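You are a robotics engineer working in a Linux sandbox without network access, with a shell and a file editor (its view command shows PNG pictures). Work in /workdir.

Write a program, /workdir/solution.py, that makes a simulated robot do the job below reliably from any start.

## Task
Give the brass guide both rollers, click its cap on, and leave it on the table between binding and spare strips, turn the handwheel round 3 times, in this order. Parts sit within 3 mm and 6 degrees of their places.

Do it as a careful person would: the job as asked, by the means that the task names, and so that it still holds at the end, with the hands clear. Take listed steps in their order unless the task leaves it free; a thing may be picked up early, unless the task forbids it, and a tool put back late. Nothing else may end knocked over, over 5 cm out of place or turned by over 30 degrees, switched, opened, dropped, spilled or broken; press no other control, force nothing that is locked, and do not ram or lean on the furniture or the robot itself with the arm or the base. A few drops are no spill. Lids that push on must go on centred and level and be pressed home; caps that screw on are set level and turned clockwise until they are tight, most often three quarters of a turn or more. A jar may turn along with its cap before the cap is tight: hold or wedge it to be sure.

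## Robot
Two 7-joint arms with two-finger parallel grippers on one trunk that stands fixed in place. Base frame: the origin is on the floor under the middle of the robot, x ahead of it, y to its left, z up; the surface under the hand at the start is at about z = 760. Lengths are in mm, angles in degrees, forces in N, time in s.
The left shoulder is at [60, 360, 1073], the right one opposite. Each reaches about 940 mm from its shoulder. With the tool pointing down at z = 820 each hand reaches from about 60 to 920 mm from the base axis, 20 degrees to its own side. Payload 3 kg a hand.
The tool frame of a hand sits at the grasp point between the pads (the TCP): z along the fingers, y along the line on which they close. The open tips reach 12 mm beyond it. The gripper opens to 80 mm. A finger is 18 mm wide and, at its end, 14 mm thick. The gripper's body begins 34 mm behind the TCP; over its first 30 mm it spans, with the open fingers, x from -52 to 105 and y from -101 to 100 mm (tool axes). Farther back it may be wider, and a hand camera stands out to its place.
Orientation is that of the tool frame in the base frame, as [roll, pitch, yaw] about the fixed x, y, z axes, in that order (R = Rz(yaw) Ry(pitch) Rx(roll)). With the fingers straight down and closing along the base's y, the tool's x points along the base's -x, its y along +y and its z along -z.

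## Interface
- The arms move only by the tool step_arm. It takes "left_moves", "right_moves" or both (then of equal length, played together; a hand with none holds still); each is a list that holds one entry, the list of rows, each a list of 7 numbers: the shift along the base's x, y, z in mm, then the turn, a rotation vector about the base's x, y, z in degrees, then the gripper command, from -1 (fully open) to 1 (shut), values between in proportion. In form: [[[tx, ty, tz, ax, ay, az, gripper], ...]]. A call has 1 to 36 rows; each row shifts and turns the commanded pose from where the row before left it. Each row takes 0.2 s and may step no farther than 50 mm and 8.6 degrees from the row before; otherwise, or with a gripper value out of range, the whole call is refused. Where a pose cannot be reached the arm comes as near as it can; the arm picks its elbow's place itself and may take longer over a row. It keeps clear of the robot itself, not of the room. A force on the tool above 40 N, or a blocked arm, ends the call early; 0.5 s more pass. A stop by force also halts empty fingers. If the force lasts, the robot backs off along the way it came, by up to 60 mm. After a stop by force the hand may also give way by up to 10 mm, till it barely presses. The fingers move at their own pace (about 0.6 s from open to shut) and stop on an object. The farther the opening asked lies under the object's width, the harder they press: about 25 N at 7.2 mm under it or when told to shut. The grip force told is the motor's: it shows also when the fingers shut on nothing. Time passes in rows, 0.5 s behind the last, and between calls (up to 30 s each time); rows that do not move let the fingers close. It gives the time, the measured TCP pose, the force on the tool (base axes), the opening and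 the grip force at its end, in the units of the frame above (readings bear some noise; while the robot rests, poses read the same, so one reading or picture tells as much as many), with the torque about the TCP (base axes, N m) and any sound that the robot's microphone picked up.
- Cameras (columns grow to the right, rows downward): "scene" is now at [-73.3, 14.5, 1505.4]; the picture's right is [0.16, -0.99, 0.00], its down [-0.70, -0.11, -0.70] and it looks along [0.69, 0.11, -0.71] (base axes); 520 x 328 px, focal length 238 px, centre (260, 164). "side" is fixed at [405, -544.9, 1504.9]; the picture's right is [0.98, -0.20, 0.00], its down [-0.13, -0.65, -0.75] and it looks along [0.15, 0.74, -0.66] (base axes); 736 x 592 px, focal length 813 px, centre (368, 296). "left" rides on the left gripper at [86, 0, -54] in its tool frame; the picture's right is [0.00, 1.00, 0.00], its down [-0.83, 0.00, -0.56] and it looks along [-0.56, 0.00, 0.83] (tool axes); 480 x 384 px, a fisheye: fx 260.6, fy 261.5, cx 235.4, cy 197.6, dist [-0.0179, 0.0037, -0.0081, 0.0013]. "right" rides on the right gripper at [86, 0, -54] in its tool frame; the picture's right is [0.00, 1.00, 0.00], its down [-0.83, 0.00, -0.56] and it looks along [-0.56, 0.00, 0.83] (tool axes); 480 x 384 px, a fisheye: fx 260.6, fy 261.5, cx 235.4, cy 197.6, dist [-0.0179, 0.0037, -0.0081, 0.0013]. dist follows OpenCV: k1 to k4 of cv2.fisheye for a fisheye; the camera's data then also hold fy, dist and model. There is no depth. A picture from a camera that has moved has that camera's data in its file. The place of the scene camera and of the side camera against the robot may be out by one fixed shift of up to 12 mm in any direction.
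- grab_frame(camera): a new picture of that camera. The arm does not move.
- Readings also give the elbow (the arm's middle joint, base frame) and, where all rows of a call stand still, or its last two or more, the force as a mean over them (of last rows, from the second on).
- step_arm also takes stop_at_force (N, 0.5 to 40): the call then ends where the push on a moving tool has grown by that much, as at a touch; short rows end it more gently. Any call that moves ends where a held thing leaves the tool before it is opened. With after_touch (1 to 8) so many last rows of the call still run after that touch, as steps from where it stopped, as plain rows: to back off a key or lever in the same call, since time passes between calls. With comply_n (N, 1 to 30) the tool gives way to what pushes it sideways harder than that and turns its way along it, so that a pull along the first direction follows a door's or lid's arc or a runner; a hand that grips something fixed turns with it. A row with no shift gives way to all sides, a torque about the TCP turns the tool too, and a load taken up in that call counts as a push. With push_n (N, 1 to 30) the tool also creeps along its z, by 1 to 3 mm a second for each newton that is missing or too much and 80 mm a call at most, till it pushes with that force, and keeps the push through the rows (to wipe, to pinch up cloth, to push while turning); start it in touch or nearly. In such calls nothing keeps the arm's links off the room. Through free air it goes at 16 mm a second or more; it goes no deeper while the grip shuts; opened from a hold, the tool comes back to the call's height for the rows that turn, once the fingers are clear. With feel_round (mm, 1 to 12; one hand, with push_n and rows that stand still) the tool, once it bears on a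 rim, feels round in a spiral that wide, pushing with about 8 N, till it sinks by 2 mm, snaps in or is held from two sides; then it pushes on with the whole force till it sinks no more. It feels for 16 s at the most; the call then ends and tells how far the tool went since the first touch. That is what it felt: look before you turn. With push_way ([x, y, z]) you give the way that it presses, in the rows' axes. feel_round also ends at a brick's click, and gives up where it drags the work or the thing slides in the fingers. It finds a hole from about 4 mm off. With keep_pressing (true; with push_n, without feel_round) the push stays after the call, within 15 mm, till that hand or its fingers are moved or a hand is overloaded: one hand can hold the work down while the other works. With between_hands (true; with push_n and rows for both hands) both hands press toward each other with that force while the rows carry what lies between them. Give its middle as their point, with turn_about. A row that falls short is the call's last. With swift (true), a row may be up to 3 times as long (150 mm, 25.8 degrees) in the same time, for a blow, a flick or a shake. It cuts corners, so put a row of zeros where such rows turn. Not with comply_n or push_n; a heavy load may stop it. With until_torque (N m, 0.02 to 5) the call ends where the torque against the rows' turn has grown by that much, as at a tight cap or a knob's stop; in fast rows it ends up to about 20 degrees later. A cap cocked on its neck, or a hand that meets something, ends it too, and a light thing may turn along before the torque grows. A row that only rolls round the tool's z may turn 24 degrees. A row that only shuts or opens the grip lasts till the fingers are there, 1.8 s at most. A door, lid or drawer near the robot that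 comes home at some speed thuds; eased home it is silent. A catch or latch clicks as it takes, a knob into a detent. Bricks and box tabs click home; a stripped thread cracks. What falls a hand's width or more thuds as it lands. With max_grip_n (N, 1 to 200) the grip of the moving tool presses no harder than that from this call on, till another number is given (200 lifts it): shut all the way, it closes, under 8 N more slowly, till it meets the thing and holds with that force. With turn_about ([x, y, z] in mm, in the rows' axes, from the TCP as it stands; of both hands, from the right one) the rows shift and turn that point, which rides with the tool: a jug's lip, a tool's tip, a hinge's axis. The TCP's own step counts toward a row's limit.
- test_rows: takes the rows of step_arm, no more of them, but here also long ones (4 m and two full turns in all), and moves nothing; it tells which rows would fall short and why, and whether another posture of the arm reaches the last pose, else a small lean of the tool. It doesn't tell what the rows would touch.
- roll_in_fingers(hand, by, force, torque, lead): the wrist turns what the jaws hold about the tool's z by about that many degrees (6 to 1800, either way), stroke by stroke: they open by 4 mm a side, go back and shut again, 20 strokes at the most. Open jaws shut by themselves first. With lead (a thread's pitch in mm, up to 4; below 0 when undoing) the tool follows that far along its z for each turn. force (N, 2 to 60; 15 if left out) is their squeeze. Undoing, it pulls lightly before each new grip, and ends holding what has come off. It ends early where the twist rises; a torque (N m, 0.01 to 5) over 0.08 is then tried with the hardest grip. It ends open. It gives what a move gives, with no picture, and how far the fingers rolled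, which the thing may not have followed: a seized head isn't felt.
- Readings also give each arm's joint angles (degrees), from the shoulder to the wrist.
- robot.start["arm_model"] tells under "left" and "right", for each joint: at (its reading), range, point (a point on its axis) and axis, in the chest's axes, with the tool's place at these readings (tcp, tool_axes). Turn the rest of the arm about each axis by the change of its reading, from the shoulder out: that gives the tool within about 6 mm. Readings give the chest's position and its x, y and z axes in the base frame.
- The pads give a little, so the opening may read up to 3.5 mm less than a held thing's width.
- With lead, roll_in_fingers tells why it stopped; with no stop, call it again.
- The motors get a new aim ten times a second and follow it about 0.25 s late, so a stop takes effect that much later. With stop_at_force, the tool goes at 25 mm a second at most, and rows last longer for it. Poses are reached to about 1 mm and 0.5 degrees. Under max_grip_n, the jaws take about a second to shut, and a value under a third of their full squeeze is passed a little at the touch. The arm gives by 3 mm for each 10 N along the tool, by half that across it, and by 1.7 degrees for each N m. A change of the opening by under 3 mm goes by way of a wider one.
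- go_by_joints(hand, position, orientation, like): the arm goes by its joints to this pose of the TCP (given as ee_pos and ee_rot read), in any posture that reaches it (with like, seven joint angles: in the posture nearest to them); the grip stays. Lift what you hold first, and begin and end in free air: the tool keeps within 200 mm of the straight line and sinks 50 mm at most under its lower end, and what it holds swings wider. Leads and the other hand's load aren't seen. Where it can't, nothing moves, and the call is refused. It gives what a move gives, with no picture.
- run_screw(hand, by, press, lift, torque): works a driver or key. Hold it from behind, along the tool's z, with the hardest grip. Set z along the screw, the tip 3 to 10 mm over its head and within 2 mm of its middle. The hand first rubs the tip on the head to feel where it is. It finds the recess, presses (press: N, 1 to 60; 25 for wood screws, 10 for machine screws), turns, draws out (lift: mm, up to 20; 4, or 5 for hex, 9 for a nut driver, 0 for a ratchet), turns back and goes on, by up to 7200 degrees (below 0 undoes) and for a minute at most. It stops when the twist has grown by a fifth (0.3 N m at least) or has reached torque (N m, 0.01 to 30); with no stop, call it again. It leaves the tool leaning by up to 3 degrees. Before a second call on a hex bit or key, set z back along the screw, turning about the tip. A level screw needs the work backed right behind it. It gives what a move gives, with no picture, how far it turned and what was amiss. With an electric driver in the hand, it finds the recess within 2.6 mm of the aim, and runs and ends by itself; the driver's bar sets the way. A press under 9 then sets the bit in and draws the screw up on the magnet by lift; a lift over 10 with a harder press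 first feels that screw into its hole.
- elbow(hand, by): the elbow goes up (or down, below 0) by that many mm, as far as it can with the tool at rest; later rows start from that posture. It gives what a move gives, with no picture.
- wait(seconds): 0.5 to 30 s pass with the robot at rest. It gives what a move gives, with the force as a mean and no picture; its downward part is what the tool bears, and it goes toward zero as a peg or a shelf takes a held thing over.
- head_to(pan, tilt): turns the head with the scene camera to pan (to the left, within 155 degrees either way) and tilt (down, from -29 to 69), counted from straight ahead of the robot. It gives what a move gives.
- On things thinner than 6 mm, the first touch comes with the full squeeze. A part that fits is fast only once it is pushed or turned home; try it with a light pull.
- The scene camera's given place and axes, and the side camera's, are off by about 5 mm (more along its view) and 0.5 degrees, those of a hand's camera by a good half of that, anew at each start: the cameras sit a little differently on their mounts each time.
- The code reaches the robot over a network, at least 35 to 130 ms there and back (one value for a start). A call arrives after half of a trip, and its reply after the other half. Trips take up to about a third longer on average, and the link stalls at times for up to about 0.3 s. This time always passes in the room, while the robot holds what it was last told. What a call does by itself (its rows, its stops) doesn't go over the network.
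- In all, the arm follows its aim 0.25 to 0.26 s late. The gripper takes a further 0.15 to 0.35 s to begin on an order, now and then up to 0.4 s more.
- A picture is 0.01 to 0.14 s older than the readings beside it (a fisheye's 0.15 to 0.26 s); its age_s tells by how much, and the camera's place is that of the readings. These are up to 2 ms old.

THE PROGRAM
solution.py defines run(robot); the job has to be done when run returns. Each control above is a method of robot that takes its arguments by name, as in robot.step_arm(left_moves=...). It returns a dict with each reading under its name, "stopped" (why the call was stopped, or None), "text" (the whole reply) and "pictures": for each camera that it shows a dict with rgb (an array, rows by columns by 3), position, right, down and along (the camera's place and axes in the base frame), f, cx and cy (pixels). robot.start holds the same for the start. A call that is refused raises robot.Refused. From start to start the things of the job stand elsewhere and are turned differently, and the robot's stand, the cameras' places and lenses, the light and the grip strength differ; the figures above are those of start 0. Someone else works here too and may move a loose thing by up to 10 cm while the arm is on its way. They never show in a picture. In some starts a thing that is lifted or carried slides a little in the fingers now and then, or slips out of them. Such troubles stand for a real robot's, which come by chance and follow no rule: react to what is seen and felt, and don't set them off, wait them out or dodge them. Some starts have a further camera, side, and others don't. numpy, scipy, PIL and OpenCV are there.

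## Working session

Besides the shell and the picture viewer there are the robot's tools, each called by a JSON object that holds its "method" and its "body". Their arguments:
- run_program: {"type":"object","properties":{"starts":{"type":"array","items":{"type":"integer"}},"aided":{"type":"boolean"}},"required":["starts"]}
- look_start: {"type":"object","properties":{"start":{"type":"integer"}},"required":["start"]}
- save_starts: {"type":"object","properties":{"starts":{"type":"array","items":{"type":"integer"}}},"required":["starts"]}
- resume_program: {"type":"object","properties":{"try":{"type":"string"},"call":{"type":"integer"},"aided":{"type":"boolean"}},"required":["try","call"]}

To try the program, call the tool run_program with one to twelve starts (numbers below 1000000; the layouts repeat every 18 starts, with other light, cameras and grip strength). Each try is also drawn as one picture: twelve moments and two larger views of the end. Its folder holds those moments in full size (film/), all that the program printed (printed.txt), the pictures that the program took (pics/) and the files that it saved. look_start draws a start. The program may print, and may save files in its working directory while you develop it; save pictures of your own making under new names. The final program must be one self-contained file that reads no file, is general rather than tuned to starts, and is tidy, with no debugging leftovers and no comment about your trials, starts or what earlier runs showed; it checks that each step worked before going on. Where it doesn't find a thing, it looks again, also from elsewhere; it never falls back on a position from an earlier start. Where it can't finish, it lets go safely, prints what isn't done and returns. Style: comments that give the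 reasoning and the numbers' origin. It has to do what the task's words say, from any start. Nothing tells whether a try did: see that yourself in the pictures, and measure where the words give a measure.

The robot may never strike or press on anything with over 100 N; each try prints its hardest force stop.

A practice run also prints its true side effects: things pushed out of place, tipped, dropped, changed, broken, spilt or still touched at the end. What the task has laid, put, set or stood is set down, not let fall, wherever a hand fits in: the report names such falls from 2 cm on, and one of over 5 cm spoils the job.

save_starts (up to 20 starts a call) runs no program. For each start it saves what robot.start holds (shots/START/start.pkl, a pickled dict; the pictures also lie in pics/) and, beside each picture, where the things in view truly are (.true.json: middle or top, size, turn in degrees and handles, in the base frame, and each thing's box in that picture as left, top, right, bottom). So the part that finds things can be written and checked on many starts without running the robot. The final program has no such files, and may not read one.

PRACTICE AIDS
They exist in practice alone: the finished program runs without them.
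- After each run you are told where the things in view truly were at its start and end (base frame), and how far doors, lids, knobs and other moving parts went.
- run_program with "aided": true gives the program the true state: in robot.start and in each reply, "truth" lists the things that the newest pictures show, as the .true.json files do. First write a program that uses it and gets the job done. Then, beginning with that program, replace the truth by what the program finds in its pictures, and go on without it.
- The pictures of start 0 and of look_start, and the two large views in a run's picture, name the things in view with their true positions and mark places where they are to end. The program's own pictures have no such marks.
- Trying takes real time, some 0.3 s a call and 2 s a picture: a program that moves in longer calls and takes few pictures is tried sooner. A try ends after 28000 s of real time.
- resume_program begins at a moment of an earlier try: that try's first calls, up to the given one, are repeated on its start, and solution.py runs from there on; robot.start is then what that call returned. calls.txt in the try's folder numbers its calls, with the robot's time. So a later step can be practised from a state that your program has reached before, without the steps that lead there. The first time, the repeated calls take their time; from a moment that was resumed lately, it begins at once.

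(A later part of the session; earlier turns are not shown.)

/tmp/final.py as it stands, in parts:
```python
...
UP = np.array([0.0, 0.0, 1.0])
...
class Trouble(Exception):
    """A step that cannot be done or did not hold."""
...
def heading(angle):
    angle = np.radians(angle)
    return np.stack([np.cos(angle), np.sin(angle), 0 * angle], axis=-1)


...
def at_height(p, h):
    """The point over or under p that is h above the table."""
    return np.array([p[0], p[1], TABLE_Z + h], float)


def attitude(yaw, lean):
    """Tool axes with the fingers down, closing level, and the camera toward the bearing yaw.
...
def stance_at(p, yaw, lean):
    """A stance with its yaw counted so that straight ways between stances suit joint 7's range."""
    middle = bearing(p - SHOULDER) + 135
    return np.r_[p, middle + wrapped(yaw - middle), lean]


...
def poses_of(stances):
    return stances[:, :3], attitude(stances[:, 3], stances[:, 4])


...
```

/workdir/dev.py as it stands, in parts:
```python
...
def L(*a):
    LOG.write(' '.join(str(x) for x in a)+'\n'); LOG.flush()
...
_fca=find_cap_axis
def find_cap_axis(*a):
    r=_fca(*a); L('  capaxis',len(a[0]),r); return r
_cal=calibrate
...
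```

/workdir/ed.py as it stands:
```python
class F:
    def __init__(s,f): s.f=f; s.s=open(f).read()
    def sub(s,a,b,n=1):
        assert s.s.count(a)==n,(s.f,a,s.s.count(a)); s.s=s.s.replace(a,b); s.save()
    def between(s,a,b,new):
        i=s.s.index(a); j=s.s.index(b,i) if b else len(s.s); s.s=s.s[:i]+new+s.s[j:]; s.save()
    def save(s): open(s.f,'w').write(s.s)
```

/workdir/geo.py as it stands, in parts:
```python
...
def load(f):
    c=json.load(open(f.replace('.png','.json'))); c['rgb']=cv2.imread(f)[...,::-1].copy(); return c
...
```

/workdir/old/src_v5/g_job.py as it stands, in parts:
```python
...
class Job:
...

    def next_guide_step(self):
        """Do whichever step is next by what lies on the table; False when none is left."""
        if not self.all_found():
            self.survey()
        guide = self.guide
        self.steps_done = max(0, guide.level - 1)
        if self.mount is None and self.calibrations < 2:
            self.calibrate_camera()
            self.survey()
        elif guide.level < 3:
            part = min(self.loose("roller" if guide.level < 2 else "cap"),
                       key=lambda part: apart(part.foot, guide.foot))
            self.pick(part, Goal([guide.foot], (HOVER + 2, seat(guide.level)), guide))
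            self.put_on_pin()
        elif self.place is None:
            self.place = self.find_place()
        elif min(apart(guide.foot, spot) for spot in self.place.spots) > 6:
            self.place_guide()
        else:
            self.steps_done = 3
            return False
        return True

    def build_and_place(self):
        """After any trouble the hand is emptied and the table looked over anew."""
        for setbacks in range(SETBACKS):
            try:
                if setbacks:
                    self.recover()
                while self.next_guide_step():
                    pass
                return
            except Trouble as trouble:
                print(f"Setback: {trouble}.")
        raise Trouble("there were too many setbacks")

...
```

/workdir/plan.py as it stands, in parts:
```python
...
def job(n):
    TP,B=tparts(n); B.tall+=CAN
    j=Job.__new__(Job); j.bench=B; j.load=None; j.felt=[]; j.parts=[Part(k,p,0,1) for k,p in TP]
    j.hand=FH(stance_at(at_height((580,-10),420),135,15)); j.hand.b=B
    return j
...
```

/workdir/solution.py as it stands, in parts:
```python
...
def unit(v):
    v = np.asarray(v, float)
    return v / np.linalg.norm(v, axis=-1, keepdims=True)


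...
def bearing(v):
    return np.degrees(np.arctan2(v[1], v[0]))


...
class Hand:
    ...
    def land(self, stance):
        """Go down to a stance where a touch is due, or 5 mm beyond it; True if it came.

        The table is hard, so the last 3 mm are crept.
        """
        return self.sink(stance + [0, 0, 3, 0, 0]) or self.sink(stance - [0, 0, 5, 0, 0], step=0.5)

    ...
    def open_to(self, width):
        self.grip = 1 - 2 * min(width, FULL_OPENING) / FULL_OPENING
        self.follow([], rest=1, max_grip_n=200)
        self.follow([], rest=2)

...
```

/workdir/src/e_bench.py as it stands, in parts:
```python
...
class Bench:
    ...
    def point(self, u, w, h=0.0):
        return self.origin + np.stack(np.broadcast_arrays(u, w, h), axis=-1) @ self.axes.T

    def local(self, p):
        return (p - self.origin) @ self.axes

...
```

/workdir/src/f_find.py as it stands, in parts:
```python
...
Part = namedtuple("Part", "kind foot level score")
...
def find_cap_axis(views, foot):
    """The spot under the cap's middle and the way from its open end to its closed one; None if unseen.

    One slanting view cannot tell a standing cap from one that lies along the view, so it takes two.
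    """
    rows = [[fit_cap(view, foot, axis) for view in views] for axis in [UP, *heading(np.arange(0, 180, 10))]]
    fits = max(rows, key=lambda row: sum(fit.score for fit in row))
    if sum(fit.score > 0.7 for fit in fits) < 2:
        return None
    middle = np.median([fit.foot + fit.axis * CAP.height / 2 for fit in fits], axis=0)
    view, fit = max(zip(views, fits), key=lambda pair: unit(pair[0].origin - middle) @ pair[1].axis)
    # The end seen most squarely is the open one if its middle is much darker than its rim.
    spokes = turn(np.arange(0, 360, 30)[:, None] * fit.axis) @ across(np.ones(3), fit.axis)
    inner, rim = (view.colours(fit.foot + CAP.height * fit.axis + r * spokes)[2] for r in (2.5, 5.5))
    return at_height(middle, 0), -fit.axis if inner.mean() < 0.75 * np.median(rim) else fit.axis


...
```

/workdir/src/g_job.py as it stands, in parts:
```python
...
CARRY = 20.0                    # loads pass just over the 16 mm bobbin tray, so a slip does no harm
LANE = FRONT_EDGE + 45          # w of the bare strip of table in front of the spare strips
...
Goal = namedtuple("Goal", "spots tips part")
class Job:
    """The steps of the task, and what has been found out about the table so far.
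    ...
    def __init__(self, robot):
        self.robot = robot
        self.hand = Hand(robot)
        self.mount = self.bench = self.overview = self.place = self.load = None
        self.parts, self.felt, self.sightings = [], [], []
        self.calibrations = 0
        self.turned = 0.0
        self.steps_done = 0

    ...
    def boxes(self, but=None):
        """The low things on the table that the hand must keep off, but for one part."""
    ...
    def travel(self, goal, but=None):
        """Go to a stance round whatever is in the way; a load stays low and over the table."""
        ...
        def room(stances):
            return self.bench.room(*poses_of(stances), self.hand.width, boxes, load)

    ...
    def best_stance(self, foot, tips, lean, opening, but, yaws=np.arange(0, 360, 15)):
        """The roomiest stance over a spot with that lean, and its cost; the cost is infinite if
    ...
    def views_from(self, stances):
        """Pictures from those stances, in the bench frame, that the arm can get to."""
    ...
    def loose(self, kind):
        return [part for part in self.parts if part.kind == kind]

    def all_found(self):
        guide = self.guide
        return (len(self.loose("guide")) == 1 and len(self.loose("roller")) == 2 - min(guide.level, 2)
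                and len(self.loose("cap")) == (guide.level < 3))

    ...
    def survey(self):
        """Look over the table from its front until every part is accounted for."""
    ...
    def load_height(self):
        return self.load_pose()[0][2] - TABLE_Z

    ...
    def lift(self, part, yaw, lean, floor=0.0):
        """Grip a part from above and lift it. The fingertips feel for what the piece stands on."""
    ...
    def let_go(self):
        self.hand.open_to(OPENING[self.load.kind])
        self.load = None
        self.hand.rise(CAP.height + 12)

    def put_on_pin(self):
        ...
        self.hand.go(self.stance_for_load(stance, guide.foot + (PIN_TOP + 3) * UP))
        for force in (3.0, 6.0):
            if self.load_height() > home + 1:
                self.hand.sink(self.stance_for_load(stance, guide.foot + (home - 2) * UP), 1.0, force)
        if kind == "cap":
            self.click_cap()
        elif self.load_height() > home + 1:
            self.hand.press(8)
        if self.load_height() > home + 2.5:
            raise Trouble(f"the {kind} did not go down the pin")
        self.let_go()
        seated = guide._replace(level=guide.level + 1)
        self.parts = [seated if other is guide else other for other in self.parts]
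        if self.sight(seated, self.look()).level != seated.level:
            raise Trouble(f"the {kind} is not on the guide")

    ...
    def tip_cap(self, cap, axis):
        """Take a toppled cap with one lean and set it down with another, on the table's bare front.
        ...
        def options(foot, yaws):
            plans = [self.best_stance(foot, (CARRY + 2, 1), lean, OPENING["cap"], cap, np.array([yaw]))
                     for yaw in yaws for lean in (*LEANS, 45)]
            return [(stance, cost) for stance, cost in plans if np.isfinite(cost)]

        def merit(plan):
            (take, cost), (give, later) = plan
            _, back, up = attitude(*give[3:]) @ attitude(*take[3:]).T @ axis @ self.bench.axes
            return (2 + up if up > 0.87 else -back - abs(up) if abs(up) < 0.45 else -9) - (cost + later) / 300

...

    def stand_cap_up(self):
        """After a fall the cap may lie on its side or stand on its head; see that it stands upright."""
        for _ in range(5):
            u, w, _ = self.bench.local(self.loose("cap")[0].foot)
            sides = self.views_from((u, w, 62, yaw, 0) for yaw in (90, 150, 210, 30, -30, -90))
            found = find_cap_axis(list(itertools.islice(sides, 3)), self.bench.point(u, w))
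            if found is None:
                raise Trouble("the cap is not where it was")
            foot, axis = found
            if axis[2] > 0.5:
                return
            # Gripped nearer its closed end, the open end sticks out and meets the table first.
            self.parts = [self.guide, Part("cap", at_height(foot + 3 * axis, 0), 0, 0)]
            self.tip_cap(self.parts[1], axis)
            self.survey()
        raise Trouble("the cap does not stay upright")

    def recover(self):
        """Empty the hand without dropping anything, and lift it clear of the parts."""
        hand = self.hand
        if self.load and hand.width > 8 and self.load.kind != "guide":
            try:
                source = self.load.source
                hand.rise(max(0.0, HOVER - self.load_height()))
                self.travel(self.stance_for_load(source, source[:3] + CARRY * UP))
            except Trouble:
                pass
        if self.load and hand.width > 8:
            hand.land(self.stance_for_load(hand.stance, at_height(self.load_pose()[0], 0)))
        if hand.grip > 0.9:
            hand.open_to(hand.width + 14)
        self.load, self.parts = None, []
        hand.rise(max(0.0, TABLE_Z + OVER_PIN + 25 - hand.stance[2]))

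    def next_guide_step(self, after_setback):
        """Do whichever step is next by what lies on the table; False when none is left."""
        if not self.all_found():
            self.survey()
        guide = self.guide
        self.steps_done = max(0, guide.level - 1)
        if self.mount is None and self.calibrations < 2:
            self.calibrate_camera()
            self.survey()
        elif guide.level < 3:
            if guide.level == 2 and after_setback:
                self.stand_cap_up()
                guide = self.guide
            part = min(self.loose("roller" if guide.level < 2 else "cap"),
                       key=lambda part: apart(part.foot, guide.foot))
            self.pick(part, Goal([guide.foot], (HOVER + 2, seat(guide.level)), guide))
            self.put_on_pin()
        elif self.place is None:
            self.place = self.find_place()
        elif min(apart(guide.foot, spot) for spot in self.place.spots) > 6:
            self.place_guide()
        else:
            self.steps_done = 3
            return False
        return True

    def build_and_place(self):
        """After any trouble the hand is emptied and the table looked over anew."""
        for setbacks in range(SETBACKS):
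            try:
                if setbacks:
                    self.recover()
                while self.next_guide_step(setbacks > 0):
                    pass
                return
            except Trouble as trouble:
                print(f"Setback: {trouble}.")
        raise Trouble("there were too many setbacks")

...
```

```bash
cd /workdir; sed -n 22,66p runs/024_start131/log.txt | cut -c1-330 | grep -v travel
```

```text
  sink False [-0.27 -0.06 -0.8 ] z 774.2 [ 0.7 -0.3  1.4]
  sink True [-0.07 -0.06  5.4 ] z 772.4 [-0.1  0.4  0.2]
  shut 39.4 [ 0.09  0.06 -0.01]
[16 t95]  load roller off [ 0.4  -0.36  0.34] tilt [-0.24  0.59 -0.  ] s1.00 w 39.4 F [ 0.07 -0.32 -0.22] 
[17 t100]  load roller off [ 0.32 -0.34  0.56] tilt [ 0.11  0.45 -0.  ] s1.00 w 39.4 F [ 0.07  0.32 -0.29] 
  sight guide0[542.27  61.54]s0.92 moved [ 0.62 -0.18]
[18 t102]  load roller off [ 0.34 -0.68  0.5 ] tilt [ 0.17  0.45 -0.  ] s0.98 w 39.4 F [ 0.04  0.05 -0.43] 
  sight guide0[542.29  61.41]s0.94 moved [ 0.02 -0.13]
  sink True [0.63 0.37 2.1 ] z 777.5 [0.  1.3 0.4]
[19 t115]  sight guide1[541.67  61.81]s0.95 moved [-0.62  0.4 ]
[20 t122]  sight roller0[ 543.57 -109.94]s0.98 moved [0.37 0.03]
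  sink False [-0.07 -0.56  0.4 ] z 790.0 [-0.4  0.3  0.4]
[21 t124]  sight roller0[ 543.4  -110.18]s0.98 moved [-0.17 -0.25]
  sink False [-0.   -0.02 -0.2 ] z 774.8 [-0.1  0.2 -0.1]
  sink True [ 0.2  -0.32  5.3 ] z 772.3 [ 0.2  0.5 -0.4]
  shut 38.2 [-0.29 -0.11 -0.08]
[22 t135]  load roller off [-0.27 -0.86  0.01] tilt [0.51 0.39 0.  ] s1.00 w 38.2 F [-0.24  0.02 -0.03] 
[23 t142]  load roller off [-0.6  -0.6   1.65] tilt [-0.02  0.75  0.  ] s0.96 w 38.1 F [0.09 0.09 0.24] SLID
  sight guide1[541.87  61.82]s1.00 moved [0.2  0.01]
[24 t144]  load roller off [-0.32 -0.4  -0.05] tilt [-0.11  0.64  0.  ] s0.98 w 38.1 F [ 0.01 -0.2   0.11] 
  sight guide1[542.14  61.64]s0.97 moved [ 0.27 -0.18]
  sink True [-0.29  0.01  4.75] z 792.3 [-0.1 -0.2  0.3]
  sink True [ 0.01 -0.29  4.75] z 792.3 [ 0.1 -0.5 -0.2]
  follow  ['the left tool went since the first touch: [0.4, -0.8, 0.0]'] [541.8  60.8 792.2] [-0.75  0.57  7.74] 37.9
  sink True [-0.09 -1.08  3.45] z 781.4 [0.  0.8 0.2]
[25 t188]survey guide1[540.91  59.96]s0.95 cap0[621.48 -68.  ]s1.00 roller0[ 543.22 -111.76]s0.98
[26 t197]  sight roller0[ 543.26 -111.94]s0.97 moved [ 0.03 -0.18]
  sink False [ 0.44  0.14 -0.4 ] z 789.2 [-0.2 -0.1  0.1]
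[27 t199]  sight roller0[ 543.18 -111.52]s1.00 moved [-0.07  0.42]
  sink False [ 0.92  0.22 -0.3 ] z 774.7 [-1.1  0.2  1. ]
  sink True [0.92 0.12 5.4 ] z 772.4 [ 0.4 -0.9  0. ]
  shut 37.8 [-0.1   0.16  0.23]
[28 t209]  load roller off [-0.28 -0.61 -0.24] tilt [-0.72  0.74  0.  ] s1.00 w 37.8 F [-0.37  0.21 -0.06] 
[29 t217]  load roller off [-0.36 -0.92 -0.13] tilt [ 0.06  0.85 -0.  ] s0.93 w 37.8 F [ 0.27  0.06 -0.07] 
  sight guide1[541.07  59.3 ]s0.97 moved [ 0.16 -0.66]
[30 t218]  load roller off [-0.32 -0.71  0.19] tilt [ 0.06  0.82 -0.  ] s1.00 w 37.8 F [ 0.17  0.01 -0.33] 
  sight guide1[541.2   59.49]s0.97 moved [0.13 0.19]
  sink True [-0.32 -0.27  2.4 ] z 788.3 [0.1 0.3 0.6]
```

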